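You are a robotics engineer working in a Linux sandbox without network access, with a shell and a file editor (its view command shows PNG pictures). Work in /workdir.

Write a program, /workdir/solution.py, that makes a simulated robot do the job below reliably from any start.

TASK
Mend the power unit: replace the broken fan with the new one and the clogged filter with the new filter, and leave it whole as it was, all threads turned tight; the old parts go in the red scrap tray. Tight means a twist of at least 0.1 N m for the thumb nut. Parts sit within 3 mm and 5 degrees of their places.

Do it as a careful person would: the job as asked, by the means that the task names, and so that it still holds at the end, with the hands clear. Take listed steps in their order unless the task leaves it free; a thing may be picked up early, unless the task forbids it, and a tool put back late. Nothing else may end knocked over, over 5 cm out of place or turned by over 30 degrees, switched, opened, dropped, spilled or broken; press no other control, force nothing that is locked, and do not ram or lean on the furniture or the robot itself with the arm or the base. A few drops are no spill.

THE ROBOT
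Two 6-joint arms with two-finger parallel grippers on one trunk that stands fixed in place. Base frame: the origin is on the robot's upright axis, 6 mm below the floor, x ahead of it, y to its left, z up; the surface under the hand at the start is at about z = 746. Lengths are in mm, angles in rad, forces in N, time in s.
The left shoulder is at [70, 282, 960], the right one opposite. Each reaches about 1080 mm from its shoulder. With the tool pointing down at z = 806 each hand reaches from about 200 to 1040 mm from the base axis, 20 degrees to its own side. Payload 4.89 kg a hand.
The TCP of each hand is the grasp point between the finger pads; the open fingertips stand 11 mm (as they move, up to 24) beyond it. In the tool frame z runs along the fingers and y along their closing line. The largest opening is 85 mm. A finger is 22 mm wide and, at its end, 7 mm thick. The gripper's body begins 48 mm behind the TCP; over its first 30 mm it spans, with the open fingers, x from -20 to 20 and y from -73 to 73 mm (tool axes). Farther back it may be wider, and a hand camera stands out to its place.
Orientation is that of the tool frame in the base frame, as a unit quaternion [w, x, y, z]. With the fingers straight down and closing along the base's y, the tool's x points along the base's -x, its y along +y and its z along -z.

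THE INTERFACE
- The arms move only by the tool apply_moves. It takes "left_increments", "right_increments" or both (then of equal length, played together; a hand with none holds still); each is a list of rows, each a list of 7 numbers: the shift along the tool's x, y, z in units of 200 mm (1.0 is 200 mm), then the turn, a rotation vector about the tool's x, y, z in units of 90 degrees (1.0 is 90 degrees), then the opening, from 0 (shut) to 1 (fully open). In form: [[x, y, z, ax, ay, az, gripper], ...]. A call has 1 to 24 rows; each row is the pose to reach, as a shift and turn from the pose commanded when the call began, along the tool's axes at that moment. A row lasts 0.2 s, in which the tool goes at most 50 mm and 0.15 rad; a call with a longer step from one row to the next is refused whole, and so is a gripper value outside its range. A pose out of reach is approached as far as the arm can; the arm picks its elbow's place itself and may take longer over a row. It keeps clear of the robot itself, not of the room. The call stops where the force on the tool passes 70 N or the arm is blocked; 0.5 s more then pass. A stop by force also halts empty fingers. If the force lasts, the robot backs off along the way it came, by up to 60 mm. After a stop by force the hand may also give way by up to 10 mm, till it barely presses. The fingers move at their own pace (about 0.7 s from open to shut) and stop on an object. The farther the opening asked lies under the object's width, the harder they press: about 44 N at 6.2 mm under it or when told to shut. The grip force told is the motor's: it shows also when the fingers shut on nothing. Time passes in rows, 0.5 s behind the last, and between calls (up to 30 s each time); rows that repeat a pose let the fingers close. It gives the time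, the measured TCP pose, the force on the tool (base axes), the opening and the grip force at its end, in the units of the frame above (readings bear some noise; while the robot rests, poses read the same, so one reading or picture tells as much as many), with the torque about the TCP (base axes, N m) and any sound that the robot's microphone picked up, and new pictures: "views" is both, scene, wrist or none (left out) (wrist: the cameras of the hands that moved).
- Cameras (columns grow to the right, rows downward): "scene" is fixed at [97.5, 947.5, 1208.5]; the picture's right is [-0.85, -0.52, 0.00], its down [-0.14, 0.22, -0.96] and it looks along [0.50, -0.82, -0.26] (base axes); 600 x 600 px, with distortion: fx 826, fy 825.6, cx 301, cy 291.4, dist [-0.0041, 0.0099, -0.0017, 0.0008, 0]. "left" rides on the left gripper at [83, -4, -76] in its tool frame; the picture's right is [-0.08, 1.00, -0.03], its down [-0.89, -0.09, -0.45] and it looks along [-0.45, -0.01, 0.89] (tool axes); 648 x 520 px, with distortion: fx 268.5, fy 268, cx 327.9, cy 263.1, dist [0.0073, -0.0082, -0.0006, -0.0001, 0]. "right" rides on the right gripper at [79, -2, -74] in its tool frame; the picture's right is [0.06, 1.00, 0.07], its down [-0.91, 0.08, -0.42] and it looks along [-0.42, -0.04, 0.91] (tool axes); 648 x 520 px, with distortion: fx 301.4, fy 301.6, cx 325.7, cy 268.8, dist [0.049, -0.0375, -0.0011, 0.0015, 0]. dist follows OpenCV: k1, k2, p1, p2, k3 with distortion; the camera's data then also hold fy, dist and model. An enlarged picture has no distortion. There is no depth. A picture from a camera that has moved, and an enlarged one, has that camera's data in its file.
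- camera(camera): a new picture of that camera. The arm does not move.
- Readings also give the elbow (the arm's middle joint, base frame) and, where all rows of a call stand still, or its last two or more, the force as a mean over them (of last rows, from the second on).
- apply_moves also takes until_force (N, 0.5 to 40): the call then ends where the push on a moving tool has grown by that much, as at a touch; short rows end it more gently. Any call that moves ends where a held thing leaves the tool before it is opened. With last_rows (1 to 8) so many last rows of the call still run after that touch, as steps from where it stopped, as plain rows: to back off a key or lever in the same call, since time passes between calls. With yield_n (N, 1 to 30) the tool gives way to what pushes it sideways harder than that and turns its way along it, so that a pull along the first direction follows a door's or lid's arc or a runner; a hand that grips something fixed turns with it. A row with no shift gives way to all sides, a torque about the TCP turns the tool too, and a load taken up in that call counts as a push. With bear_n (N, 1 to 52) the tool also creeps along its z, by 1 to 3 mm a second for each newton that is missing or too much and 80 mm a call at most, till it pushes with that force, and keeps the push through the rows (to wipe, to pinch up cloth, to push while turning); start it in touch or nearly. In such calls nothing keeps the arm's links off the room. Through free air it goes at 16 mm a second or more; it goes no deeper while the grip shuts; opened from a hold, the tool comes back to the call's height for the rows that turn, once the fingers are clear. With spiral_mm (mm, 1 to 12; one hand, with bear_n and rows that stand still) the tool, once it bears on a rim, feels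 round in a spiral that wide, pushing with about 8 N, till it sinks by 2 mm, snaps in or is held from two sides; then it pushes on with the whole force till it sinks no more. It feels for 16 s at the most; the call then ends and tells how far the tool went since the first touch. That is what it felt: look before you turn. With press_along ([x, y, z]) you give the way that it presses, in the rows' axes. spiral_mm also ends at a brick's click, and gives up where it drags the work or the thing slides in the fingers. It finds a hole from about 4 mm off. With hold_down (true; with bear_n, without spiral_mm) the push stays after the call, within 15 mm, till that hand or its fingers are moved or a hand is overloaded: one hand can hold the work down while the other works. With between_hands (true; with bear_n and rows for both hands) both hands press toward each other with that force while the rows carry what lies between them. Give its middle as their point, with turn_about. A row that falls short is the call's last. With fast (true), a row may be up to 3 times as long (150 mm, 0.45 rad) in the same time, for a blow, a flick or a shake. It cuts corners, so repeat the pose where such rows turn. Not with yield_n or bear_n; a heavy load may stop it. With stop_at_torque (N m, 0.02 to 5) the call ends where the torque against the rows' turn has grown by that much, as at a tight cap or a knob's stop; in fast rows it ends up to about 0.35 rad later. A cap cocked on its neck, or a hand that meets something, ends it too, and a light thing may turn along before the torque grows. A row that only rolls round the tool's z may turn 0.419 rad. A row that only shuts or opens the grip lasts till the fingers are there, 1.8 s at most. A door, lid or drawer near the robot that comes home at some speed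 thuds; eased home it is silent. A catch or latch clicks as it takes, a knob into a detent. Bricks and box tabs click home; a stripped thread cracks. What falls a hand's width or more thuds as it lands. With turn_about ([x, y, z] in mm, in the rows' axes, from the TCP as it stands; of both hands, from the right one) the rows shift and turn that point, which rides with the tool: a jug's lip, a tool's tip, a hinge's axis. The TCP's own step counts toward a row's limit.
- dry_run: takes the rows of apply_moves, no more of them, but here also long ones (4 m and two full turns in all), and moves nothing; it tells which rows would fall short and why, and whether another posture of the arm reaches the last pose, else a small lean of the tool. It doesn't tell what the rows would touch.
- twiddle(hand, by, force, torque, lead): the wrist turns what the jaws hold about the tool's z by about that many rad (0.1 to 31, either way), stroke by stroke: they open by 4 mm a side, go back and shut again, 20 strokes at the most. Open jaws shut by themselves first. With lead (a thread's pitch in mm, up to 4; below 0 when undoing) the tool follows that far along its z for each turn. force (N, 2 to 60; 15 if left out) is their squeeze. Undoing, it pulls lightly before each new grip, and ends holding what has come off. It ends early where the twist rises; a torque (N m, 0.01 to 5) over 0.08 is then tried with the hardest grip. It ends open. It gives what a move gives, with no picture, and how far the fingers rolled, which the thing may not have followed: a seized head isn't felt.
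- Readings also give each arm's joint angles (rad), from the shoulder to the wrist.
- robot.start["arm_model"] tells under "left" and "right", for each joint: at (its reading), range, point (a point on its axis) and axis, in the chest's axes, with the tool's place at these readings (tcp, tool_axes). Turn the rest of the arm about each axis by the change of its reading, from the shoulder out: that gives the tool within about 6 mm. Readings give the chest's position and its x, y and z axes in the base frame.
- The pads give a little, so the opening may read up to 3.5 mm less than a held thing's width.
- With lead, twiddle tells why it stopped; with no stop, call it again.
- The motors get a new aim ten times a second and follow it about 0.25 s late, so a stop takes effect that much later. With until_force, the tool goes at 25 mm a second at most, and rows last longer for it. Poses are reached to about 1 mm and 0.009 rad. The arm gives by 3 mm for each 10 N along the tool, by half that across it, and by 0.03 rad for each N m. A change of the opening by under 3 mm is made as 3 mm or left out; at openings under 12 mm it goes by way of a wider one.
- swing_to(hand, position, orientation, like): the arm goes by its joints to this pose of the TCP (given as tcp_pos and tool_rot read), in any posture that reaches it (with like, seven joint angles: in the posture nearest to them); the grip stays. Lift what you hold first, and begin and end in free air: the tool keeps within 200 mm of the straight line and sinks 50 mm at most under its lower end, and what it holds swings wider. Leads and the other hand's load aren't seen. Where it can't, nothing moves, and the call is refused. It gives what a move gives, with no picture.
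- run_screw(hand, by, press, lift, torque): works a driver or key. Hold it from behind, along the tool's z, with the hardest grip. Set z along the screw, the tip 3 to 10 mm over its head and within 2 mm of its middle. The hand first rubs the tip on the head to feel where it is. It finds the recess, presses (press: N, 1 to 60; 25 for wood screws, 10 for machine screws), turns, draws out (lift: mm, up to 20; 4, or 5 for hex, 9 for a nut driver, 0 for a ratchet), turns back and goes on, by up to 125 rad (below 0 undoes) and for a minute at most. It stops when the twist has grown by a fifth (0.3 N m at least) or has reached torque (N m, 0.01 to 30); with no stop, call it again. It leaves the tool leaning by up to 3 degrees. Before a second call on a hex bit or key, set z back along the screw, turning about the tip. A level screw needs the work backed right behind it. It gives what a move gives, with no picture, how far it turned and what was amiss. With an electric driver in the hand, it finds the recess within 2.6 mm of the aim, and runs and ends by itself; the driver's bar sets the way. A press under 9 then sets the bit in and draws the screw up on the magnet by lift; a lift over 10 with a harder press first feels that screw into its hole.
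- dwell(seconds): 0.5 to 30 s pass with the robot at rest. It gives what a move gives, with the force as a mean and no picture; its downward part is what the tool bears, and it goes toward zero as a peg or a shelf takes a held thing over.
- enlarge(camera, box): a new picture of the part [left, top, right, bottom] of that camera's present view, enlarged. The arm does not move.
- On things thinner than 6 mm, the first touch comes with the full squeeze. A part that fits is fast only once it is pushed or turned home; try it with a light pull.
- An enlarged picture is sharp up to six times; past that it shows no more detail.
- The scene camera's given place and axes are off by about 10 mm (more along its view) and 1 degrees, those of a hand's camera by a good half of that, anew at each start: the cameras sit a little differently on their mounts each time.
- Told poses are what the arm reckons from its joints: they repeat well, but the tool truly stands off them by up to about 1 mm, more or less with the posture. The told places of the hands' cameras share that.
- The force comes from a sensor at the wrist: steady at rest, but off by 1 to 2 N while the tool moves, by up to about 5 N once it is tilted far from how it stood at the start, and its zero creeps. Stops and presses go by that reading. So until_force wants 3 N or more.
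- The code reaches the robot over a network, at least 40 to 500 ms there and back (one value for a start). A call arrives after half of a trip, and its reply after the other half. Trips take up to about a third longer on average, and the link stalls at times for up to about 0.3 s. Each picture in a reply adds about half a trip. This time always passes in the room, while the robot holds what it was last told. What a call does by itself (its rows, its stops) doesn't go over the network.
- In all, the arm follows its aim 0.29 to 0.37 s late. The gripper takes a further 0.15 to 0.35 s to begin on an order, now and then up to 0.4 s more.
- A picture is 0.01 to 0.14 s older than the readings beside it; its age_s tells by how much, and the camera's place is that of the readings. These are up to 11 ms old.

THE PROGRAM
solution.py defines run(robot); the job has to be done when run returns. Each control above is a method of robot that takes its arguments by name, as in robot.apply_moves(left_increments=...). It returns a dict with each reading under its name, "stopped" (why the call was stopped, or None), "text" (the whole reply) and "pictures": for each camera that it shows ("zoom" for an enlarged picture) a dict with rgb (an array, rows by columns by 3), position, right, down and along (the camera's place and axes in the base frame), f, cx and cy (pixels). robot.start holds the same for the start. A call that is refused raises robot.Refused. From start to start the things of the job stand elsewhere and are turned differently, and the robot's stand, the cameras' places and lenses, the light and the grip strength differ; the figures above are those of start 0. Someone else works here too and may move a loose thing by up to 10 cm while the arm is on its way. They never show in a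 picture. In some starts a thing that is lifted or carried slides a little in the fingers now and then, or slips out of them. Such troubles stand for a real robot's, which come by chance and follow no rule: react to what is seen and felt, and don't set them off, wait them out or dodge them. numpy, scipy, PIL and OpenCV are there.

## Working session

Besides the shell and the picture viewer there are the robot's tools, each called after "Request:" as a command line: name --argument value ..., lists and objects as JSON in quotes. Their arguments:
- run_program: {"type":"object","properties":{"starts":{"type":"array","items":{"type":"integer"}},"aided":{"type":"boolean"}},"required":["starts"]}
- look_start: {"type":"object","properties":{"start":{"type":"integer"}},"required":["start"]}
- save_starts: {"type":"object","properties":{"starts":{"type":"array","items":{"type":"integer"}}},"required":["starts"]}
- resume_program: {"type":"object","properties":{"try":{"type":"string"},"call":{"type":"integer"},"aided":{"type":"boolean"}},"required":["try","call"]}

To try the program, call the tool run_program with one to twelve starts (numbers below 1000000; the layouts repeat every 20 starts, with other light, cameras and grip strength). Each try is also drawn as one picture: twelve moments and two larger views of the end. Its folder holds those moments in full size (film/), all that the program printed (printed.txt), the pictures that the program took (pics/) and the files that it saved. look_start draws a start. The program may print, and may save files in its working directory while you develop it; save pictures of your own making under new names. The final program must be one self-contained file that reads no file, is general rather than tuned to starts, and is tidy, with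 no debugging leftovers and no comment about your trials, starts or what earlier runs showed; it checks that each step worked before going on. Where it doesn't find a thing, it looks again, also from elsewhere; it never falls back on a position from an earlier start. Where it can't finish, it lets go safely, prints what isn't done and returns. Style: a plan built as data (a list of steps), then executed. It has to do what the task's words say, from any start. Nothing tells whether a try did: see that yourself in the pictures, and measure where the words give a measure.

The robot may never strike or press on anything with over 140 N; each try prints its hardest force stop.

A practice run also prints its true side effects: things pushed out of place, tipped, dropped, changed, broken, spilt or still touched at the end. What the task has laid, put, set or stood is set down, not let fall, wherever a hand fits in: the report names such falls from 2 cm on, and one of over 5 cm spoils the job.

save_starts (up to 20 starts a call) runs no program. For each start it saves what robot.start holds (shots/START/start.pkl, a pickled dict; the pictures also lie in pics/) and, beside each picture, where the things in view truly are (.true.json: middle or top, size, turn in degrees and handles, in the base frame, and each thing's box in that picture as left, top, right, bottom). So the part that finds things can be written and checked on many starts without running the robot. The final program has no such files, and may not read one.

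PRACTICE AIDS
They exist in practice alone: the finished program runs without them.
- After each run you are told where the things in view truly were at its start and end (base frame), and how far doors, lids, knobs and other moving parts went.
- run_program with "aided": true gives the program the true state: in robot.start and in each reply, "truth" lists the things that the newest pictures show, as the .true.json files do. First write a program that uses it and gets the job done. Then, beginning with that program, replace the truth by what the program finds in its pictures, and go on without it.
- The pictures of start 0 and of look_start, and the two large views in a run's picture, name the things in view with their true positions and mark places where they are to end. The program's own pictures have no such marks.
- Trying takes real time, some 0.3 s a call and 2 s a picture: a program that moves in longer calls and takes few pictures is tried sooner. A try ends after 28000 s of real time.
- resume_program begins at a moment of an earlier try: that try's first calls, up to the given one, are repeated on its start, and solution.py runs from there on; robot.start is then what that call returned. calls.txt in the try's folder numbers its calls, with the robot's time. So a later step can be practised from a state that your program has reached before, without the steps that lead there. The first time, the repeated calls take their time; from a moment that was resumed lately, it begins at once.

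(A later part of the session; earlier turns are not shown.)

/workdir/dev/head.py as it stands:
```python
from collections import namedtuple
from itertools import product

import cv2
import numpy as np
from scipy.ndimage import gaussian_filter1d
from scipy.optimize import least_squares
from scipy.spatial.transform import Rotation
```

```bash
cd /workdir && cat dev/p6_bench.py
```

```text
# ---------------------------------------------------------------- what is on the bench

ROUGH_TABLE = 742.0
GOOD_FIT = 0.72
TRAY_FLOOR, TRAY_RIM, TRAY_WALL = 4.0, 27.0, 7.0
QUARTERS = np.arange(4) * np.pi / 2


def best_fit(view, guesses, radius, step, stiffness):
    """The pose near one of the guesses that fits best, its share of edges, and its likeness."""
    fits = [(*refine(view, shape, pose, stiffness), merit)
            for merit, shape, pose in search(view, guesses, radius, step)[:8]]
    return max(fits, key=lambda fit: fit[1] + fit[2])


def calibrate(sightings, shape, unit, scale, table):
    """Finds how the camera sits on its mount, and the unit's pose and scale, from the edges
    matched in several views of the unit that stands on a table of known height."""
    def unknowns(x):
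        return shift(*x[:3]) @ turn(*x[3:6]), level([*x[6:8], table], x[8]), x[9]

    def errors(x):
        correction, pose, size = unknowns(x)
        parts = [x[:3] / 100, x[3:6] / 0.2]
        for view, match in sightings:
            good = match.found & (abs(match.offsets) < 0.4)
            points = moved(inverse(view.told @ correction) @ pose,
                           shape.edges[match.index[good], :3] * size)
            parts.append((points * (match.planes[good] @ view.pose[:3, :3])).sum(1))
        return np.concatenate(parts)

    fit = least_squares(errors, [0] * 6 + [*unit[:2, 3], yaw_of(unit), scale], x_scale="jac")
    return (*unknowns(fit.x), np.sqrt(np.mean(fit.fun ** 2)))


class Thing:
    """A loose part. `margin` is how far the fingertips keep above its underside."""

    def __init__(self, name, part, scale):
        self.name, self.margin, self.seat = name, part.margin, part.seat
        self.shape = part.shape.changed(scale)
        self.outline = Shape([self.shape.edges])
        self.width, self.height = part.width * scale, part.height * scale
        self.is_nut = part.width == NUT_WIDTH
        self.pose, self.lost = None, True
        self.surroundings, self.blocked_grips = None, []

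    @property
    def middle(self):
        return moved(self.pose, [0, 0, self.height / 2])

    @property
    def grain(self):
        """The size of the cells in which it is searched for."""
        return 0.5 if self.is_nut else 1.0

    def box(self):
        half = self.width / 2
        return self.pose, np.array([-half, -half, 0]), np.array([half, half, self.height])

    def lowest(self, pose):
        slope = pose[2, :2] * self.width / 2
        dip = norm(slope) if self.is_nut else abs(slope).sum()
        return pose[2, 3] - dip + min(0, pose[2, 2] * self.height)

    def turns(self):
        """The turns about its axis that leave it as it is."""
        return [turn(z=a) for a in (np.arange(12) * np.pi / 6 if self.is_nut else QUARTERS)]

    def rested(self, place, attitude):
        """Its pose with this attitude, its middle over a place and its lowest point on it."""
        pose = shift(*place) @ attitude @ shift(z=-self.height / 2)
        return shift(z=place[2] - self.lowest(pose)) @ pose

    def guesses(self, place, tilts):
        """Guesses (shape, pose) of how it may rest at a place, with each of these tilts."""
        attitudes = []
        for tilt in tilts:
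            on_edge = 0.5 < tilt < np.pi - 0.5
            spins = [0] if self.is_nut or on_edge else np.radians(np.arange(0, 90, 6))
            ways = 60 if on_edge else int(1.01 + 30 * np.sin(tilt))
            attitudes += [turn(z=2 * np.pi * k / ways) @ turn(y=tilt) @ turn(z=spin)
                          for k in range(ways) for spin in spins]
        return [(self.shape, self.rested(place, attitude)) for attitude in attitudes]


class Bench:
    """Knows where things are, and finds them with the hands' cameras."""

    def __init__(self, robot):
        self.hands = [Hand(robot, "left", 1), Hand(robot, "right", -1)]
        self.hand = None
        self.scale = USUAL_SCALE
        self.unit = None
        self.tray, self.tray_size = None, None
        self.things = {}
        self.room = np.zeros((0, 3))

    # ------------------------------------------------ places

    @property
    def table(self):
        return self.hand.table or ROUGH_TABLE

    @property
    def travel_height(self):
        """The TCP's height at which fingers and load pass over the whole unit."""
        return self.table + (STACK_TOP + NUT_HEIGHT) * self.scale + 45

    def on_unit(self, x=0.0, y=0.0, z=0.0):
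        return at_height(self.unit, self.table) @ shift(*(np.array([x, y, z]) * self.scale))

    def unit_middle(self):
        return self.on_unit((CASE[0] + CASE[1]) / 2, 0, CASE_HEIGHT)[:3, 3]

    def placed(self, but=None):
        return [thing for thing in self.things.values()
                if not thing.lost and thing not in (but, self.hand.load)]

    def is_on_studs(self, thing, places=None):
        local = inverse(self.on_unit()) @ thing.pose
        x, y, z = local[:3, 3] / self.scale
        places = places or (STUDS if thing.is_nut else [(0, 0)])
        square = thing.is_nut or abs(wrapped(yaw_of(local), np.pi / 2)) < 0.08
        return (norm(np.subtract(places, (x, y))).min() < 2.2 and square and tilt_of(local) < 0.2
                and CASE_HEIGHT - 2 < z < STUD_TOP - 1)

    def stack_top(self, but=None):
        plates = [t for t in self.placed(but) if not t.is_nut and self.is_on_studs(t)]
        return CASE_HEIGHT + sum(plate.height for plate in plates) / self.scale

    def is_over_tray(self, point, margin=0.0):
        return self.tray is not None and bool(
            (abs(moved(inverse(self.tray), point)[:2]) < self.tray_size / 2 - margin).all())

    def support(self, thing, point):
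        """The height of the surface under a point."""
        x, y, _ = moved(inverse(self.unit), point) / self.scale
        if max(abs(x), abs(y)) < PLATE_WIDTH / 2:
            return self.table + self.stack_top(thing) * self.scale
        if CASE[0] < x < CASE[1] and CASE[2] < y < CASE[3]:
            return self.table + CASE_HEIGHT * self.scale
        return self.table + TRAY_FLOOR * self.is_over_tray(point)

    def obstacles(self, but):
        x0, x1, y0, y1 = CASE
        parts = [([x0, y0 - 2, 0], [x1, y1, CASE_HEIGHT])]
        parts += [([x - 2, y - 2, 0], [x + 2, y + 2, STUD_TOP]) for x, y in STUDS]
        boxes = [(self.on_unit(), *(np.array(part) * self.scale)) for part in parts]
        boxes += [thing.box() for thing in self.placed(but)]
        boxes.append((shift(z=self.table), np.full(3, -5000.0), np.array([5000.0, 5000.0, 0.0])))
        if self.tray is not None:
            for angle, (a, b) in zip(QUARTERS, 2 * [self.tray_size / 2, self.tray_size[::-1] / 2]):
                boxes.append((self.tray @ turn(z=angle), np.array([a - TRAY_WALL, -b, 0]),
                              np.array([a, b, TRAY_RIM])))
        return boxes

    def free_place(self, but=None):
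        """A bare place on the table before the unit, with room for the hand."""
        places, room = self.room[:, :2], self.room[:, 2]
        middle = self.unit_middle()[:2]
        for thing in self.placed(but):
            room = np.minimum(room, norm(places - thing.middle[:2]) - 0.7 * thing.width)
        room = np.minimum(room, norm(places - middle) - 70)
        if not (room > 40).any():
            raise Trouble("no free place is seen on the table")
        merit = np.minimum(room, 65) - 0.15 * norm(places - (middle - [130, 0]))
        return np.array([*places[np.where(room > 40, merit, -np.inf).argmax()], self.table])

    # ------------------------------------------------ getting about

    def rise(self, height):
        hand = self.hand
        if hand.position[2] < height - 2:
            hand.move(hand.within_reach(at_height(hand.pose, height)), pace=25)

    def travel(self, tool):
        """Takes the hand over everything to a pose, or to above it where it lies lower."""
        height = max(self.travel_height, tool[2, 3])
        self.rise(self.travel_height)
        self.hand.move(self.hand.within_reach(at_height(tool, height)))

    def rest(self, hand):
        self.hand = hand
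        resting = shift(480, 480 * hand.side, ROUGH_TABLE + 310) @ DOWN
        if norm(hand.position - resting[:3, 3]) > 20:
            self.travel(resting)

    def use(self, hand):
        """Goes on with this hand, the other one out of its way."""
        if hand is not self.hand:
            self.rest(self.hands[hand is self.hands[0]])
            self.hand = hand

    def use_nearest(self, point, loyalty=40):
        reach = [hand.spare_reach(shift(*point[:2], ROUGH_TABLE + 150) @ DOWN)
                 + loyalty * (hand is self.hand) for hand in self.hands]
        self.use(self.hands[int(np.argmax(reach))])

    def look_down(self, point, height=300.0):
        """A wide view from above a point."""
        self.hand.open_if_empty()
        self.travel(shift(point[0], point[1], self.table + height) @ DOWN)
        return self.hand.look()

    # ------------------------------------------------ the unit, the table and the tray

    def unit_looks(self):
        """The unit's shape with what is on it now."""
        if not self.things:
            return whole_unit_shape().changed(self.scale)
        shape = unit_shape(self.stack_top()).changed(self.scale)
        for nut in self.placed():
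            if nut.is_nut and self.is_on_studs(nut):
                place = moved(inverse(self.on_unit()), nut.pose[:3, 3])
                shape.boxes.append(tuple(place + corner for corner in nut.box()[1:]))
        return shape

    def unit_is_at(self, pose):
        riders = [thing for thing in self.placed() if self.is_on_studs(thing)]
        for thing in riders:
            thing.pose = pose @ inverse(self.unit) @ thing.pose
        self.unit = pose

    def find_unit(self):
        """Looks for the unit's yellow label from one place after another."""
        places = [(640, 90), (800, 30), (480, 120), (640, 280), (700, -130), (820, 200)]
        if self.unit is not None:
            places.insert(0, self.unit_middle()[:2] - [40, 0])
        for place in places:
            self.use_nearest(place)
            shape, label = self.unit_looks(), np.array([48, -22.4, CASE_HEIGHT]) * self.scale
            rises = [0] if self.hand.table else [0, -24, -12, 12, 24]
            view = self.look_down(place)
            for spot in view.patches("yellow", self.table + label[2], 350, 2000)[:4]:
                middle = np.array([*spot.mean(0), self.table + label[2]])
                close = self.hand.zoom(middle, 125)
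                ray = (middle - close.eye) / (middle - close.eye)[2]
                guesses = [(shape, level(middle + rise * ray, yaw) @ shift(*-label))
                           for rise in rises for yaw in np.radians(np.arange(0, 360, 3))]
                pose, share, _ = best_fit(close, guesses, 12, 1.2, UPRIGHT)
                if share > GOOD_FIT:
                    self.unit_is_at(level([*pose[:2, 3], self.table], yaw_of(pose)))
                    return
        raise Trouble("the power unit isn't seen")

    def track_unit(self):
        """Measures the unit's pose from where the hand is."""
        view, shape = self.hand.zoom(self.unit_middle(), 80), self.unit_looks()
        guesses = [(shape, self.on_unit() @ turn(z=a)) for a in np.radians(np.arange(-12, 13, 1.5))]
        pose, share, _ = best_fit(view, guesses, 20, 0.8, FLAT)
        if share < GOOD_FIT:
            raise Trouble("the power unit isn't where it was")
        self.unit_is_at(level([*pose[:2, 3], self.table], yaw_of(pose)))

    def front_view(self):
        """The tool over the unit, with the camera on the side of the yellow label."""
        yaw = np.clip(wrapped(yaw_of(self.unit) + np.pi / 2), -1.6, 1.6)
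        return level([*self.on_unit(10)[:2, 3], self.travel_height], yaw) @ DOWN

    def visit_unit(self):
        self.hand.open_if_empty()
        self.travel(self.front_view())
        self.track_unit()

    def map_room(self):
        """Notes the bare places of the table before the unit, and how much room each has."""
        middle = np.array([*(self.unit_middle()[:2] - [110, 0]), self.table])
        view = self.look_down(middle)
        places, image = view.from_above(middle, 300, 2.0)
        image = cv2.GaussianBlur(image, (0, 0), 1.0)
        slope = np.hypot(*(norm(g) for g in np.gradient(image, axis=(0, 1)))) / (image.mean(2) + 30)
        tints = view.tints(image)
        bare = view.sees(places) & (slope < 0.05) & (tints["red"] + tints["black"] < 0.5)
        room = 2.0 * cv2.distanceTransform(bare.astype(np.uint8), cv2.DIST_L2, 5)
        offset = places - self.unit_middle()
        near = (norm(offset[..., :2]) < 220) & (offset[..., 0] < -30) & (room > 30)
        self.room = np.column_stack([places[near][:, :2], room[near]])

    def feel_table(self):
        hand, place = self.hand, self.free_place()
        hand.opening = 15.0
        above = shift(*place) @ DOWN @ shift(z=-tip_depth(hand.opening))
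        self.travel(above)
        hand.move(shift(z=40) @ above)
        if not hand.move(shift(z=-35) @ above, pace=3.2, touch=4):
            raise Trouble("the table isn't felt")
        hand.move(shift(z=4) @ hand.pose)
        if not hand.move(shift(z=-9) @ hand.pose, pace=1, touch=4):
            raise Trouble("the table isn't felt")
        return hand.position[2] - tip_depth(hand.opening)

    def calibrate_camera(self):
        """Feels the table and views the whole unit from several sides, to learn how the camera
        sits. Gives the unit's scale."""
        hand, table, shape, sightings = self.hand, self.feel_table(), self.unit_looks(), []
        hand.opening = FULL_OPENING
        for dx, dy, height, yaw in ((-70, 0, 165, 0), (0, 0, 165, -1.3), (30, -50, 165, 0),
                                    (-20, 0, 280, 0), (30, 50, 165, 0), (0, 0, 165, 1.3)):
            x, y, _ = self.unit_middle()
            self.travel(level([x + dx, y + dy, table + height], yaw) @ DOWN)
            view = hand.zoom(self.unit_middle() + 15 * UP, 90)
            guesses = [(shape, at_height(self.unit, table + rise) @ turn(z=angle))
                       for rise in range(-32, 33, 4) for angle in (-0.03, 0, 0.03)]
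            pose, share, _ = best_fit(view, guesses, 35, 0.8, UPRIGHT)
            if share > GOOD_FIT:
                sightings.append((view, match_edges(view, shape, pose, 0.4)))
        if len(sightings) < 5:
            raise Trouble("the power unit isn't seen from all sides")
        correction, unit, scale, error = calibrate(sightings, whole_unit_shape(), self.unit,
                                                   self.scale, table)
        if error > 0.5:
            raise Trouble("the views of the power unit don't agree")
        hand.correction, hand.table, self.unit = correction, table, unit
        return scale

    def find_tray(self):
        """Looks for the large red rectangle, at last from right above it."""
        middle = self.unit_middle()[:2]
        places = [middle + way for way in ((-20, 200), (-120, 260), (0, 350), (-20, -200), (-200, 0))]
        if self.tray is not None:
            places.insert(0, self.tray[:2, 3])
        for place in places:
            for _ in range(3):
                self.use_nearest(place)
                view = self.look_down(place + [40, 0], 260)
                spots = view.patches("red", self.table + TRAY_RIM - 3, 9000, 36000)
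                if not spots:
                    break
                place, size, angle = cv2.minAreaRect(spots[0].astype(np.float32))
                place, yaw = np.array(place), np.radians(angle) + np.pi / 2 * (size[1] > size[0])
                if norm(place - view.eye[:2]) < 75 and 95 < min(size) and max(size) < 200:
                    self.tray_is_at(level([*place, self.table], yaw), np.sort(size)[::-1])
                    return
        raise Trouble("the scrap tray isn't seen")

    def tray_is_at(self, pose, size):
        if self.tray is not None and norm(pose[:3, 3] - self.tray[:3, 3]) > 8:
            for thing in self.placed():
                thing.lost = self.is_over_tray(thing.middle)
        self.tray, self.tray_size = pose, size

    # ------------------------------------------------ loose parts

    def grounded(self, thing, view, pose):
        """Puts a measured pose exactly on the surface that it all but rests on."""
        middle = moved(pose, [0, 0, thing.height / 2])
        flat = tilt_of(pose) < (0.15 if thing.is_nut else 0.05)
        if flat:
            pose = level(middle, yaw_of(pose)) @ shift(z=-thing.height / 2)
        ray = (middle - view.eye) / (middle - view.eye)[2]
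        if thing.is_nut and flat:
            for stud in STUDS:
                foot = self.on_unit(*stud, STACK_TOP)[:3, 3]
                rise = (foot - middle)[:2] @ ray[:2] / (ray[:2] @ ray[:2] + 1e-3)
                off = pose[:3, 3] + rise * ray - foot
                if abs(rise) < 10 and norm(off[:2]) < 1.5 and -2 < off[2] < 8:
                    return shift(*(rise * ray)) @ pose
        gap = self.support(thing, middle) - thing.lowest(pose)
        if abs(gap) > norm(middle - view.eye) * (0.04 if thing.is_nut else 0.015):
            return pose
        pose = shift(*(gap * ray)) @ pose
        return refine(view, thing.shape, pose, FLAT, (0.8, 0.5, 0.4))[0] if flat else pose

    def recognise(self, thing, view, guesses, radius):
        pose, share, likeness = best_fit(view, guesses, radius, thing.grain, FREE)
        if share < GOOD_FIT or likeness < 0.15:
            return False
        pose = self.grounded(thing, view, pose)
        if any(other.is_nut == thing.is_nut and norm(other.pose[:3, 3] - pose[:3, 3]) < 6
               for other in self.placed(thing)):
            return False
        thing.pose, thing.lost = pose, False
        return True

    def measure(self, thing):
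        """Measures a part's pose from where the hand is."""
        view = self.hand.zoom(thing.middle, thing.width * 0.7 + 12)
        yaws = [0] if thing.is_nut else np.radians(np.arange(-12, 13, 4))
        if not self.recognise(thing, view, [(thing.outline, thing.pose @ turn(z=a)) for a in yaws], 12):
            thing.lost = True
            raise Trouble(f"the {thing.name} isn't where it was")

    def find(self, thing):
        """Looks for a part, first about where it was last, then all round the unit."""
        middle = self.unit_middle()[:2]
        places = [middle + way for way in ((-50, -170), (40, -60), (30, -280), (-170, -80),
                                           (30, 110), (-150, 130), (-170, -300), (-40, 300))]
        if thing.pose is not None:
            places.insert(0, thing.middle[:2])
        for place in places:
            self.use_nearest(place)
            view = self.look_down(place, 190 if thing.is_nut else 260)
            areas = [([*(view.eye[:2] + [60, 0]), self.table], 170 if thing.is_nut else 280),
                     (self.unit_middle(), 70), (self.on_unit(z=self.stack_top(thing))[:3, 3], 30)]
            hints = [hint for spot, radius in areas for hint in
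                     search(view, thing.guesses(spot, [0]), radius, 1.5 * thing.grain)]
            tried = []
            for merit, _, pose in sorted(hints, key=lambda hint: -hint[0]):
                spot = pose[:3, 3]
                if merit < 0.08 or len(tried) == 3:
                    break
                if spot[0] > middle[0] + 220 or any(norm(spot - old) < 20 for old in tried):
                    continue
                tried.append(spot)
                close = self.hand.zoom(spot + thing.height * UP / 2, thing.width * 0.7 + 22)
                if any(self.recognise(thing, close, thing.guesses(spot, tilts), 20)
                       for tilts in ([[0], [np.pi / 2]] if thing.is_nut else [[0, 0.22, 0.42]])):
                    thing.surroundings = close
                    return
        raise Trouble(f"the {thing.name} isn't seen")

    def measure_load(self):
        """Measures how the held part sits between the pads, and tells whether it is seen."""
        hand, thing = self.hand, self.hand.load
        view = hand.zoom(thing.middle, thing.width * 0.7 + 8, thing)
        pose, share = refine(view, thing.outline, thing.pose,
                             within((2, 1, 0.2), (0.005, 0.005, 0.03), hand.pose))
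        if share < 0.85 or norm(pose[:3, 3] - thing.pose[:3, 3]) > 1.5:
            pinch = hand.pose @ shift(z=tip_depth(hand.width) - 3)
            guesses = [(thing.outline, pinch @ shift(z=sag) @ turn(y=swing) @ inverse(pinch) @ thing.pose)
                       for sag in (0, -3, 3, 6, 9) for swing in np.arange(-8, 9) * 0.08]
            slid, more, _ = best_fit(view, guesses, 12, thing.grain,
                                     within((5, 1, 5), (0.01, 0.2, 0.03), hand.pose))
            if more > share + 0.05:
                pose, share = slid, more
        if share > 0.65:
            thing.pose, hand.load_in_tool = pose, inverse(hand.pose) @ pose
        return share > 0.65
```

```bash
cd /workdir && cat dev/p7_job.py
```

```text
# ---------------------------------------------------------------- the work

THREAD_PITCH, NUT_SQUEEZE, NUT_TORQUE = 0.7, 20.0, 0.18
LONGEST_DRAW = 42.0


class Repair(Bench):
    """The steps of the repair. Each one starts from what it finds, so it can be run again."""

    def __init__(self, robot):
        super().__init__(robot)
        self.drawn = 0.0

    # ------------------------------------------------ choosing grips

    def awkwardness(self, hand, tool, opening, obstacles):
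        """How ill a pose suits a hand; infinite where it is out of reach or hits something."""
        spare = min(hand.spare_reach(tool), hand.spare_reach(shift(z=45) @ tool))
        forearm = hand.shoulder[2] + hand.wrist(tool)[1] - self.table
        if spare < 4 or forearm < 125 or abs(heading(tool)) > 2.1 or tilt_of(tool @ DOWN) > 1.12:
            return np.inf
        fingers, body = (clearance(moved(tool, points), obstacles).min()
                         for points in hand.outline(opening))
        if fingers < 0.2 or body < 2:
            return np.inf
        return (heading(tool) ** 2 / 2 + 2 * ramp(spare, 60, 0) + 6 * ramp(body, 25, 0)
                + 5 * ramp(tool[0, 2], -0.3, -0.9) + ramp(hand.side * tool[1, 3], -50, -300)
                + 0.3 * (hand is not self.hand))

    def best_goal(self, hand, thing, in_tool, goals, drop=0.0):
        """Of the poses at which a part would be at one of its goals: the handiest one's cost, and
        that pose. The part may be let go `drop` mm above it."""
        obstacles = self.obstacles(thing)
        poses = [goal @ spin for goal in goals for spin in thing.turns()]
        costs = [self.awkwardness(hand, shift(z=drop) @ pose @ inverse(in_tool), thing.width + 10,
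                                  obstacles) for pose in poses]
        return min(costs), poses[int(np.argmin(costs))]

    def clutter(self, thing, tool, opening):
        """How likely the fingertips are to meet something unknown beside a part."""
        blocked = sum(abs(tool[:3, 1] @ old[:3, 1]) > 0.9 and norm((tool - old)[:3, 3]) < 20
                      for old in thing.blocked_grips)
        view = thing.surroundings
        if not view:
            return blocked
        ys = opening / 2 + np.arange(0, 9, 2)
        tips = moved(tool, grid(np.arange(-12, 13, 3), [*-ys, *ys], [tip_depth(opening)]))
        ground = np.median(view.colours(thing.middle + ring(opening / 2 + 16, 0, 40)), 0)
        return blocked + 3 * (norm(view.colours(tips) - ground) > 0.27 * norm(ground)).mean()

    def grips(self, thing):
        """Poses of the tool in an upright part's frame that hold it from above, with their costs."""
        return [(25 * abs(pitch), spin @ shift(z=thing.margin + 11 * abs(np.sin(pitch)))
                 @ turn(y=pitch) @ DOWN @ shift(z=-tip_depth(thing.width)))
                for pitch in (0, -0.15, 0.15, -0.3, 0.3, -0.5, 0.5) for spin in thing.turns()]

    def turning_grips(self, thing, goal):
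        """Grips of a fallen part, as deep as the table allows where it lies and at its goal."""
        spins = thing.turns()
        if thing.is_nut:
            spins = [turn(z=np.arctan2(*thing.pose[2, 1::-1])) @ spin for spin in spins]
        grips = []
        for spin, pitch in product(spins, np.radians(np.arange(-180, 180, 15))):
            grip, depths = shift(z=thing.height / 2) @ spin @ turn(y=pitch) @ DOWN, [8.0]
            for pose, gap in ((thing.pose, 1.2), (goal, -3.5 if thing.is_nut else 0.0)):
                across, sideways, along, middle = (pose @ grip)[2]
                if along > -0.45 or abs(sideways) > 0.3:
                    break
                depths.append((middle - thing.lowest(pose) - gap - 11 * abs(across)) / -along)
            else:
                cost = 2 * tilt_of(thing.pose @ grip @ DOWN)
                grips.append((cost, grip @ shift(z=min(depths) - tip_depth(thing.width))))
        return grips

    def choose_grip(self, thing, goals, grips, drop=0.0):
        """The hand and the grip that suit both where a part is and where it goes, or None."""
        obstacles, opening, best, least = self.obstacles(thing), thing.width + 12, None, np.inf
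        for (cost, grip), hand in product(grips, self.hands):
            if cost < least:
                tool = thing.pose @ grip
                cost += self.awkwardness(hand, tool, opening, obstacles)
            if cost < least:
                cost += 8 * self.clutter(thing, tool, opening)
                cost += self.best_goal(hand, thing, inverse(grip), goals, drop)[0]
            if cost < least:
                best, least = (hand, grip), cost
        return best

    # ------------------------------------------------ picking up and setting down

    def reach_for(self, thing, hand, grip):
        """Brings the open fingers round a part."""
        self.use(hand)
        if self.is_on_studs(thing):
            self.visit_unit()
        hand.opening = min(thing.width + 24, FULL_OPENING)
        planned = thing.pose
        self.travel(planned @ grip @ shift(z=-45))
        hand.creep(hand.within_reach(planned @ grip @ shift(z=-45)))
        self.measure(thing)
        if thing.is_nut:
            thing.pose = thing.pose @ turn(z=yaw_of(inverse(thing.pose) @ planned))
        tool = thing.pose @ grip
        hand.opening = thing.width + 12
        touched = (hand.move(tool @ shift(z=-thing.height - 12), pace=10, touch=6)
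                   or hand.move(tool @ shift(z=-5), pace=3, touch=5)
                   or hand.move(tool, pace=1.5, touch=4))
        if touched and norm(hand.position - tool[:3, 3]) > 1.5:
            thing.blocked_grips.append(tool)
            raise Trouble(f"something is in the way of the fingers at the {thing.name}")

    def pick_up(self, thing, choice):
        """Takes a part from where it is, off its stud or thread too, and lifts it clear."""
        if not choice:
            thing.lost = True
            raise Trouble(f"no hand can get at the {thing.name}")
        self.reach_for(thing, *choice)
        hand, mounted = self.hand, self.is_on_studs(thing)
        if mounted and thing.is_nut:
            self.unscrew(thing)
        elif hand.close_on(thing.width):
            hand.take(thing)
        else:
            thing.lost = True
            raise Trouble(f"the fingers missed the {thing.name}")
        thing.surroundings, thing.blocked_grips = None, []
        clear = self.on_unit(z=STUD_TOP)[2, 3] + 5 - thing.pose[2, 3] if mounted else 12
        if hand.move(shift(z=max(clear, 3)) @ hand.pose, pace=4, touch=8):
            raise Trouble(f"the {thing.name} is caught on something")

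    def stand_up(self, thing):
        """Turns a fallen part upright, by a quarter turn at a time. Where no hand can do that,
        the part is first laid on a free place, its top toward the robot."""
        for _ in range(5):
            quarters = int(np.ceil((tilt_of(thing.pose) - 0.25) / (np.pi / 2)))
            if tilt_of(thing.pose) < 0.55:
                return
            for left, yaws in ((quarters - 1, np.arange(12) * np.pi / 6), (quarters, [2, np.pi, -2])):
                goals = [thing.rested(self.free_place(thing), turn(z=yaw) @ turn(y=left * np.pi / 2))
                         for yaw in (yaws if left else yaws[:3])]
                choice = self.choose_grip(thing, goals, self.turning_grips(thing, goals[0]), 5)
                if choice:
                    break
            self.pick_up(thing, choice)
            self.set_down(goals)
        raise Trouble(f"the {thing.name} doesn't come upright")

    def fetch(self, thing, goals):
        self.stand_up(thing)
        self.pick_up(thing, self.choose_grip(thing, goals, self.grips(thing)))

    def unscrew(self, nut):
        hand = self.hand
        depth = (inverse(hand.pose) @ nut.pose)[2, 3]
        for squeeze in 4 * [NUT_SQUEEZE] + 4 * [2 * NUT_SQUEEZE]:
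            hand.twiddle(by=-31, lead=-THREAD_PITCH, force=squeeze)
            if hand.squeeze > 5 and abs(hand.width - nut.width) < 3.6:
                nut.pose = hand.pose @ shift(z=depth) @ DOWN
                hand.take(nut)
                return
        nut.lost = True
        raise Trouble(f"the {nut.name} doesn't come off")

    def aim(self, goals):
        """The handiest of the held part's goals; None where none can be reached."""
        cost, goal = self.best_goal(self.hand, self.hand.load, self.hand.load_in_tool, goals, 5)
        return goal if cost < np.inf else None

    def aim_anyhow(self, goals):
        """A goal, or else the pose in which the part comes down on one with the tool upright."""
        goal, thing = self.aim(goals), self.hand.load
        if goal is not None:
            return goal
        pose = shift(*goals[0][:3, 3]) @ DOWN @ self.hand.load_in_tool
        return shift(z=goals[0][2, 3] - thing.lowest(pose)) @ pose

    def tool_for(self, goal, above=0.0):
        return shift(z=above) @ goal @ inverse(self.hand.load_in_tool)

    def back_off(self):
        hand = self.hand
        hand.let_go()
        hand.move(hand.within_reach(hand.pose @ shift(z=-45)), pace=12)

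    def set_down(self, goals):
        """Lowers the held part at one of its goals till it touches, and measures where it lies."""
        hand, thing = self.hand, self.hand.load
        self.travel(self.tool_for(self.aim_anyhow(goals)))
        hand.creep(self.tool_for(self.aim_anyhow(goals), 40))
        self.measure_load()
        goal = self.aim_anyhow(goals)
        hand.creep(self.tool_for(goal, 30))
        touched = (hand.move(self.tool_for(goal, 6), pace=5, touch=4)
                   or hand.move(self.tool_for(goal, -10), pace=1.2, touch=3.5))
        if not touched or thing.pose[2, 3] > goal[2, 3] + 7:
            raise Trouble(f"the {thing.name} doesn't come to rest at its place")
        thing.pose = goal
        self.back_off()
        self.measure(thing)

    def table_goals(self, thing):
        return [level(self.free_place(thing), yaw) for yaw in (0, 0.5, 1.0)]

    def tray_goals(self, thing):
        floor = at_height(self.tray, self.table + TRAY_FLOOR)
        goals = [floor @ shift(x=side * self.tray_size[0] * 0.215) for side in (-1, 1)]
        others = [other.middle for other in self.placed(thing)] + [self.unit_middle()]
        room = [norm((others - goal[:3, 3])[:, :2]).min() for goal in goals]
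        return [goal for goal, gap in zip(goals, room) if gap >= min(max(room), 1.45 * thing.width)]

    def stud_tips(self, thing):
        """The held part's pose at the tips of the studs."""
        goal = self.aim([self.on_unit(*thing.seat)])
        if goal is None:
            raise Trouble(f"the {thing.name} can't be fitted as it is held")
        return at_height(goal, self.on_unit(z=STUD_TOP)[2, 3])

    def put_on_studs(self, depth):
        """Lowers the held part over the studs by `depth` mm. Where it lands on their tips, it is
        lifted, measured anew and tried a step to the side."""
        hand, thing = self.hand, self.hand.load
        self.travel(self.tool_for(self.stud_tips(thing)))
        for dx, dy in ((0, 0), (0, 0), (1, 0), (-1, 0), (0, 1), (0, -1)):
            hand.creep(self.tool_for(self.stud_tips(thing), 14))
            self.track_unit()
            allowed = (2.0, 0.06) if thing.is_nut else (9.0, 0.25)
            if not self.measure_load() or np.greater(hand.slide(), allowed).any():
                raise Trouble(f"the {thing.name} has slid in the fingers")
            goal = shift(*(hand.pose[:2, :2] @ [dx, dy])) @ self.stud_tips(thing)
            for above, pace in ((9, 1.5), (4, 1.5), (-depth, 0.8)):
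                if hand.move(self.tool_for(goal, above), pace=pace, touch=3.5):
                    break
            if thing.pose[2, 3] < goal[2, 3] - 2.2:
                return
            hand.move(shift(z=6) @ hand.pose, pace=4)
        raise Trouble(f"the {thing.name} doesn't go over the studs")

    def slide_unit(self, way):
        """Slides the whole unit along the base's x, held by the sides of guard and filter."""
        self.use_nearest(self.on_unit()[:3, 3], loyalty=0)
        self.visit_unit()
        hand, width = self.hand, PLATE_WIDTH * self.scale
        place = self.on_unit(z=STACK_TOP - 1.7 * PLATE_HEIGHT)[:3, 3]
        tool = level(place, wrapped(yaw_of(self.unit), np.pi / 2)) @ DOWN @ shift(z=-tip_depth(width))
        hand.creep(hand.within_reach(tool @ shift(x=25, z=-55)))
        hand.creep(tool)
        if not hand.close_on(width):
            raise Trouble("the fingers missed the power unit")
        start = hand.pose
        blocked = hand.move(shift(x=way) @ start, pace=3, touch=20)
        self.drawn -= hand.position[0] - start[0, 3]
        self.unit_is_at(shift(*(hand.position - start[:3, 3])[:2]) @ self.unit)
        hand.set_opening(FULL_OPENING)
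        hand.creep(hand.within_reach(hand.pose @ shift(x=25, z=-55)))
        self.visit_unit()
        if blocked:
            raise Trouble("the power unit doesn't slide")

    # ------------------------------------------------ the steps

    def located(self, name):
        thing = self.things[name]
        if thing.lost:
            self.find(thing)
        return thing

    def survey(self):
        """Finds the unit, calibrates both cameras on it, and finds the tray and the new parts."""
        if not self.things:
            self.find_unit()
            self.map_room()
            scales = []
            for hand in sorted(self.hands, key=lambda hand: hand is not self.hand):
                self.use(hand)
                scales.append(self.calibrate_camera())
            self.scale = float(np.mean(scales))
            for name, part in PARTS.items():
                thing = self.things[name] = Thing(name, part, self.scale)
                if not name.startswith("new"):
                    thing.pose, thing.lost = self.on_unit(*part.seat), False
        self.find_tray()
        for name in PARTS:
            self.located(name)

    def bring_within_reach(self):
        """Draws the unit a little nearer where the far nut lies at the arms' full stretch."""
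        spare = min(max(hand.spare_reach(shift(z=27) @ self.on_unit(*stud, STACK_TOP) @ DOWN)
                        for hand in self.hands) for stud in STUDS)
        way = min(42 - spare, LONGEST_DRAW - self.drawn)
        if spare < 25 and way > 4:
            self.slide_unit(-way)

    def put_unit_back(self):
        if self.drawn > 4:
            self.slide_unit(self.drawn)

    def lay_aside(self, name):
        thing = self.located(name)
        if thing.middle[2] > self.table + TRAY_RIM:
            self.fetch(thing, self.table_goals(thing))
            self.set_down(self.table_goals(thing))

    def is_scrapped(self, name):
        self.find_tray()
        thing = self.located(name)
        return (self.is_over_tray(thing.middle, thing.width / 2)
                and thing.middle[2] < self.table + TRAY_RIM + 3)

    def scrap(self, name):
        if not self.is_scrapped(name):
            thing = self.things[name]
            self.fetch(thing, self.tray_goals(thing))
            self.set_down(self.tray_goals(thing))
            if not self.is_scrapped(name):
                raise Trouble(f"the {name} isn't in the scrap tray")

    def is_seated(self, thing):
        return self.is_on_studs(thing) and abs(thing.pose[2, 3] - self.on_unit(*thing.seat)[2, 3]) < 1.8

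    def mount(self, name):
        thing = self.located(name)
        if self.is_seated(thing):
            return
        self.fetch(thing, [self.on_unit(*thing.seat)])
        self.put_on_studs(5)
        hand, height = self.hand, self.on_unit(*thing.seat)[2, 3]
        for push in (5, 10, 15):
            hand.move(shift(z=height - thing.pose[2, 3] - 4) @ hand.pose, pace=2, touch=push)
            if thing.pose[2, 3] < height + 3:
                break
        else:
            raise Trouble(f"the {name} jams on the studs")
        self.back_off()
        self.track_unit()
        self.measure(thing)
        if not self.is_seated(thing):
            raise Trouble(f"the {name} isn't in its seat")

    def screw_on(self, name):
        nut = self.located(name)
        self.fetch(nut, [self.on_unit(*nut.seat)])
        self.put_on_studs(8)
        hand = self.hand
        centred = level([*self.on_unit(*nut.seat)[:2, 3], hand.position[2]], heading(hand.pose)) @ DOWN
        if norm(centred[:3, 3] - hand.position) > 0.8 or tilt_of(hand.pose @ DOWN) > 0.015:
            self.back_off()
            hand.creep(shift(z=20) @ centred)
            hand.creep(centred)
        for _ in range(7):
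            stopped = hand.twiddle(by=31, lead=THREAD_PITCH, force=NUT_SQUEEZE, torque=NUT_TORQUE)
            if stopped:
                break
        nut.pose = self.on_unit(*nut.seat)
        self.back_off()
        self.visit_unit()
        self.measure(nut)
        if "torque" not in stopped or not self.is_seated(nut):
            raise Trouble(f"the {name} doesn't get tight on the guard")

    def withdraw(self):
        for hand in sorted(self.hands, key=lambda hand: hand is not self.hand):
            self.rest(hand)

    # ------------------------------------------------ after a trouble

    def free_hand(self):
        hand = self.hand
        if hand.load:
            self.map_room()
            self.set_down(self.table_goals(hand.load))
        elif hand.position[2] < self.travel_height - 5:
            self.back_off()

    def recover(self):
        """Frees the hand, and looks anew where the unit and the tray are."""
        self.free_hand()
        if self.things:
            self.find_unit()
            self.visit_unit()
            self.map_room()
            self.find_tray()

    def lower_load(self):
        """Lets go of what is still held, on whatever lies below it."""
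        if self.hand.load:
            self.hand.move(at_height(self.hand.pose, self.table), pace=4, touch=4)
            self.back_off()

    def give_up(self, troubles):
        for action in (self.free_hand, self.lower_load, self.withdraw):
            try:
                action()
            except troubles as trouble:
                print(f"letting go: {trouble}")


Part = namedtuple("Part", "shape width height margin seat")
FAN_SEAT, FILTER_SEAT = (0, 0, CASE_HEIGHT), (0, 0, CASE_HEIGHT + FAN_HEIGHT)
PARTS = {
    "broken fan": Part(fan_shape("brown", "black", "brown"), PLATE_WIDTH, FAN_HEIGHT, 4.0, FAN_SEAT),
    "clogged filter": Part(filter_shape("brown"), PLATE_WIDTH, PLATE_HEIGHT, 1.4, FILTER_SEAT),
    "fan guard": Part(guard_shape(), PLATE_WIDTH, PLATE_HEIGHT, 1.4, (0, 0, STACK_TOP - PLATE_HEIGHT)),
    "near thumb nut": Part(nut_shape(), NUT_WIDTH, NUT_HEIGHT, 2.5, (*STUDS[0], STACK_TOP)),
    "far thumb nut": Part(nut_shape(), NUT_WIDTH, NUT_HEIGHT, 2.5, (*STUDS[1], STACK_TOP)),
    "new fan": Part(fan_shape("black", "blue", "white"), PLATE_WIDTH, FAN_HEIGHT, 4.0, FAN_SEAT),
    "new filter": Part(filter_shape("white"), PLATE_WIDTH, PLATE_HEIGHT, 1.4, FILTER_SEAT),
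}

PLAN = [
    ("look over the bench", Repair.survey),
    ("have the power unit within reach", Repair.bring_within_reach),
    ("take off the near thumb nut", Repair.lay_aside, "near thumb nut"),
    ("take off the far thumb nut", Repair.lay_aside, "far thumb nut"),
    ("take off the fan guard", Repair.lay_aside, "fan guard"),
    ("put the clogged filter in the scrap tray", Repair.scrap, "clogged filter"),
    ("put the broken fan in the scrap tray", Repair.scrap, "broken fan"),
    ("fit the new fan", Repair.mount, "new fan"),
    ("fit the new filter", Repair.mount, "new filter"),
    ("fit the fan guard", Repair.mount, "fan guard"),
    ("screw on the far thumb nut", Repair.screw_on, "far thumb nut"),
    ("screw on the near thumb nut", Repair.screw_on, "near thumb nut"),
    ("have the power unit where it stood", Repair.put_unit_back),
    ("see that the clogged filter is still in the scrap tray", Repair.scrap, "clogged filter"),
    ("see that the broken fan is still in the scrap tray", Repair.scrap, "broken fan"),
    ("take the hands clear", Repair.withdraw),
]
TRIES = 5


def run(robot):
    job, troubles = Repair(robot), (Trouble, robot.Refused)
    for number, (title, action, *arguments) in enumerate(PLAN):
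        for attempt in range(TRIES):
            try:
                if attempt:
                    job.recover()
                action(job, *arguments)
                break
            except troubles as trouble:
                print(f"{title}: {trouble}")
        else:
            job.give_up(troubles)
            print("Not done:", "; ".join(step[0] for step in PLAN[number:]))
            return
    print("The power unit is mended.")
```

```bash
cd /workdir && cat dev/x_log.py dev/x_flip.py dev/build.sh; ls runs | tail -20; ls runs/012_start141 | head -50
```

```text
# ======== dev logging (not in the final program)
import pickle, traceback, sys, time as _time
_log=open('log.txt','w'); _fits=[]; _S={'n':0,'clock':0,'truth':[]}
np.set_printoptions(precision=1,suppress=True,linewidth=200)
def L(*a): print(*a,file=_log,flush=True)
def _who(k=2):
    out=[];f=sys._getframe(k)
    while f:
        n=f.f_code.co_name
        if f.f_globals is globals() and n not in ('run','_run','play','<genexpr>','<listcomp>','call','w','attempt'): out.append(n)
        f=f.f_back
    return '<'.join(out[:3])
def _ps(T): return '%s y%.1f t%.1f'%(T[:3,3],np.degrees(yaw_of(T)),np.degrees(tilt_of(T)))
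class _R:
    def __init__(s,r): s._r=r; s.start=r.start; s.Refused=r.Refused
    def __getattr__(s,n):
        def call(**kw):
            d=getattr(s._r,n)(**kw); _S['n']+=1
            if d.get('truth'): _S['truth']=d['truth']
            if 'clock' in d and n not in ('camera','enlarge'):
                h=kw.get('hand') or ('left' if 'left_increments' in kw else 'right')
                w,x,y,z=d[h+'_tool_rot']; T=shift(*d[h+'_tcp_pos']); T[:3,:3]=Rotation.from_quat([x,y,z,w]).as_matrix()
                ex=' | '.join(l for l in d['text'].split('\n') if not l.startswith(('left','right','chest','clock'))).replace("the force on the tool changed by as much as was asked","TOUCH").replace("; the commanded pose now lies on the row's line, as far along as the tool got","")
                L('#%d t%.0f %s %s'%(_S['n'],d['clock'],h[0],_who()),_ps(T@DOWN),'F',np.array(d[h+'_contact_force']),'w',d[h+'_grip_width'],d[h+'_grip_force'],ex)
            return d
        return call
def _wrap(owner,name,after):
    f=getattr(owner,name) if owner else globals()[name]
    def w(*a,**k):
        r=f(*a,**k); after(r,*a,**k); return r
    if owner: setattr(owner,name,w)
    else: globals()[name]=w
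def _keep(tag,view,shape,pose,share):
    im=view.rgb.astype(np.uint8).copy(); m=match_edges(view,shape,pose,.4)
    for uv,ok,o in zip(view.project(moved(pose,shape.edges[m.index,:3])),m.found,m.offsets):
        cv2.circle(im,(int(uv[0]*4),int(uv[1]*4)),7,(0,255,0) if ok and abs(o)<max(.25,view.pixel_size(pose[:3,3])) else (255,0,255),-1,cv2.LINE_AA,2)
    cv2.putText(im,'%d %s %.2f'%(_S['n'],tag,share),(5,510),0,.7,(255,255,0),2)
    cv2.imwrite('fit_%04d.jpg'%_S['n'],im[...,::-1],[1,80])
    d=dict(view.__dict__); d['rgb']=cv2.imencode('.png',view.rgb.astype(np.uint8))[1]
    _fits.append(dict(n=_S['n'],tag=tag,view=d,shape=dict(shape.__dict__),pose=pose,share=share))
def _bf(r,view,guesses,*a,**k):
    L('   FIT #%d'%_S['n'],_who(3),_ps(r[0]),'share %.2f like %.2f'%r[1:3]); _keep(_who(3),view,guesses[0][0],r[0],r[1])
_wrap(None,'best_fit',_bf)
_wrap(None,'calibrate',lambda r,*a:L('   CAL',r[0][:3,3],np.degrees(rotvec(r[0])),_ps(r[1]),'k %.4f err %.3f'%r[2:]))
def _tr(t): return [(x['centre'],x['yaw'],x['tilt']) for x in _S['truth'] if 'tilt' in x and x['name'] in t.name]
_wrap(Hand,'zoom',lambda r,*a,**k:_S.update(view=r))
def _ml(r,s,*a,**k):
    t=s.hand.load; q=refine(_S['view'],t.shape,t.pose,np.eye(6)*1e9,(.4,))[1]
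    L('   LOAD #%d'%_S['n'],t.name,'in tool',np.round(s.hand.load_in_tool[:3,3],2).tolist(),'axis',np.degrees(s.hand.load_in_tool[:2,2]),'share %.2f'%q,'mid',t.middle,_tr(t)); _keep('load',_S['view'],t.shape,t.pose,q)
_wrap(Bench,'measure_load',_ml)
_wrap(Bench,'recognise',lambda r,s,t,*a,**k:L('   SEEN' if r else '   NOT SEEN',t.name,*((t.middle,_ps(t.pose)) if r else ()),_tr(t)))
_wrap(Bench,'tray_is_at',lambda r,s,p,z:L('   TRAY',_ps(p),z))
_print=print
def print(*a,**k):
    _print(*a,**k)
    if 'file' not in k: L('!!!',*a)
def _step(title,f):
    def w(*a): L('=== STEP',title); return f(*a)
    return w
PLAN=[(t,_step(t,f),*a) for t,f,*a in PLAN]
_run=run
def run(robot):
    try: _run(_R(robot))
    except Exception: L(traceback.format_exc()); _print('CRASH',traceback.format_exc()[-400:])
    pickle.dump(_fits,open('fits.pkl','wb'))
# experiment: turn parts over and take pictures of them
def _flip(job,name):
    t=job.things[name]; real=Bench.measure, Bench.measure_load
    Bench.measure=lambda s,t:_keep('m',s.hand.zoom(t.middle,t.width*.7+12),t.shape,t.pose,0); Bench.measure_load=lambda s:True
    F=shift(z=t.height/2)@turn(y=np.pi)@shift(z=-t.height/2)
    t.pose=t.pose@F
    try: job.stand_up(t)
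    except Trouble as e: print('flip',name,e); job.lower_load()
    t.pose=t.pose@F
    for hgt in (190,260):
        job.look_down(t.middle,hgt); _keep('far',job.hand.zoom(t.middle,t.width*.7+22),t.shape,t.pose,0); L('TRUTH',name,_tr(t))
    Bench.measure,Bench.measure_load=real
PLAN=PLAN[:1]+[('flip',_flip,'new fan'),PLAN[2],('flip',_flip,'near thumb nut'),PLAN[3],PLAN[4],('flip',_flip,'fan guard'),('flip',_flip,'new filter')]
#!/bin/bash
# build.sh [extra files]: concatenates the parts into ../solution.py
cd /workdir/dev
python3 - "$@" <<'PY'
import glob,sys
parts=[open(f).read().strip('\n') for f in ['head.py']+sorted(glob.glob('p[0-9]*.py'))+sys.argv[1:]]
open('../solution.py','w').write('\n\n\n'.join(parts)+'\n')
PY
cd /tmp && python3 -c "exec(open('/workdir/solution.py').read())" && wc -l /workdir/solution.py; date
006_start106
006_start107
006_start108
006_start109
007_start121
007_start126
007_start127
008_start121
009_start121
010_start120
010_start121
010_start123
010_start126
010_start127
010_start128
010_start132
010_start139
011_start120
012_start135
012_start141
calls.txt
film
film.png
fit_0004.jpg
fit_0014.jpg
fit_0016.jpg
fit_0018.jpg
fit_0020.jpg
fit_0022.jpg
fit_0024.jpg
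fit_0033.jpg
fit_0035.jpg
fit_0037.jpg
fit_0039.jpg
fit_0041.jpg
fit_0043.jpg
fit_0050.jpg
fit_0053.jpg
fit_0057.jpg
fit_0060.jpg
fit_0062.jpg
fit_0065.jpg
fit_0077.jpg
fit_0083.jpg
fit_0087.jpg
fit_0101.jpg
fit_0105.jpg
fit_0119.jpg
fit_0123.jpg
fit_0135.jpg
fit_0138.jpg
fit_0140.jpg
fit_0143.jpg
fit_0154.jpg
fit_0162.jpg
fit_0168.jpg
fit_0172.jpg
fit_0174.jpg
fit_0181.jpg
fit_0184.jpg
fit_0193.jpg
fit_0199.jpg
fit_0204.jpg
fit_0218.jpg
fit_0222.jpg
fit_0236.jpg
fit_0239.jpg
fit_0242.jpg
fit_0252.jpg
fit_0255.jpg
```

```bash
cd /workdir && grep -n "===\|!!!" runs/012_start141/log.txt | head -40; wc -l runs/012_start141/log.txt
```

```text
1:=== STEP look over the bench
56:!!! flip new fan the right hand fell short of its aim
61:=== STEP take off the near thumb nut
130:!!! flip near thumb nut the near thumb nut slipped out of the fingers
136:=== STEP take off the far thumb nut
157:!!! take off the far thumb nut: the far thumb nut doesn't come to rest at its place
180:=== STEP take off the far thumb nut
181:=== STEP take off the fan guard
234:!!! flip fan guard the fan guard slipped out of the fingers
248:!!! flip new filter the new filter slipped out of the fingers
254:!!! The power unit is mended.
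254 runs/012_start141/log.txt
```

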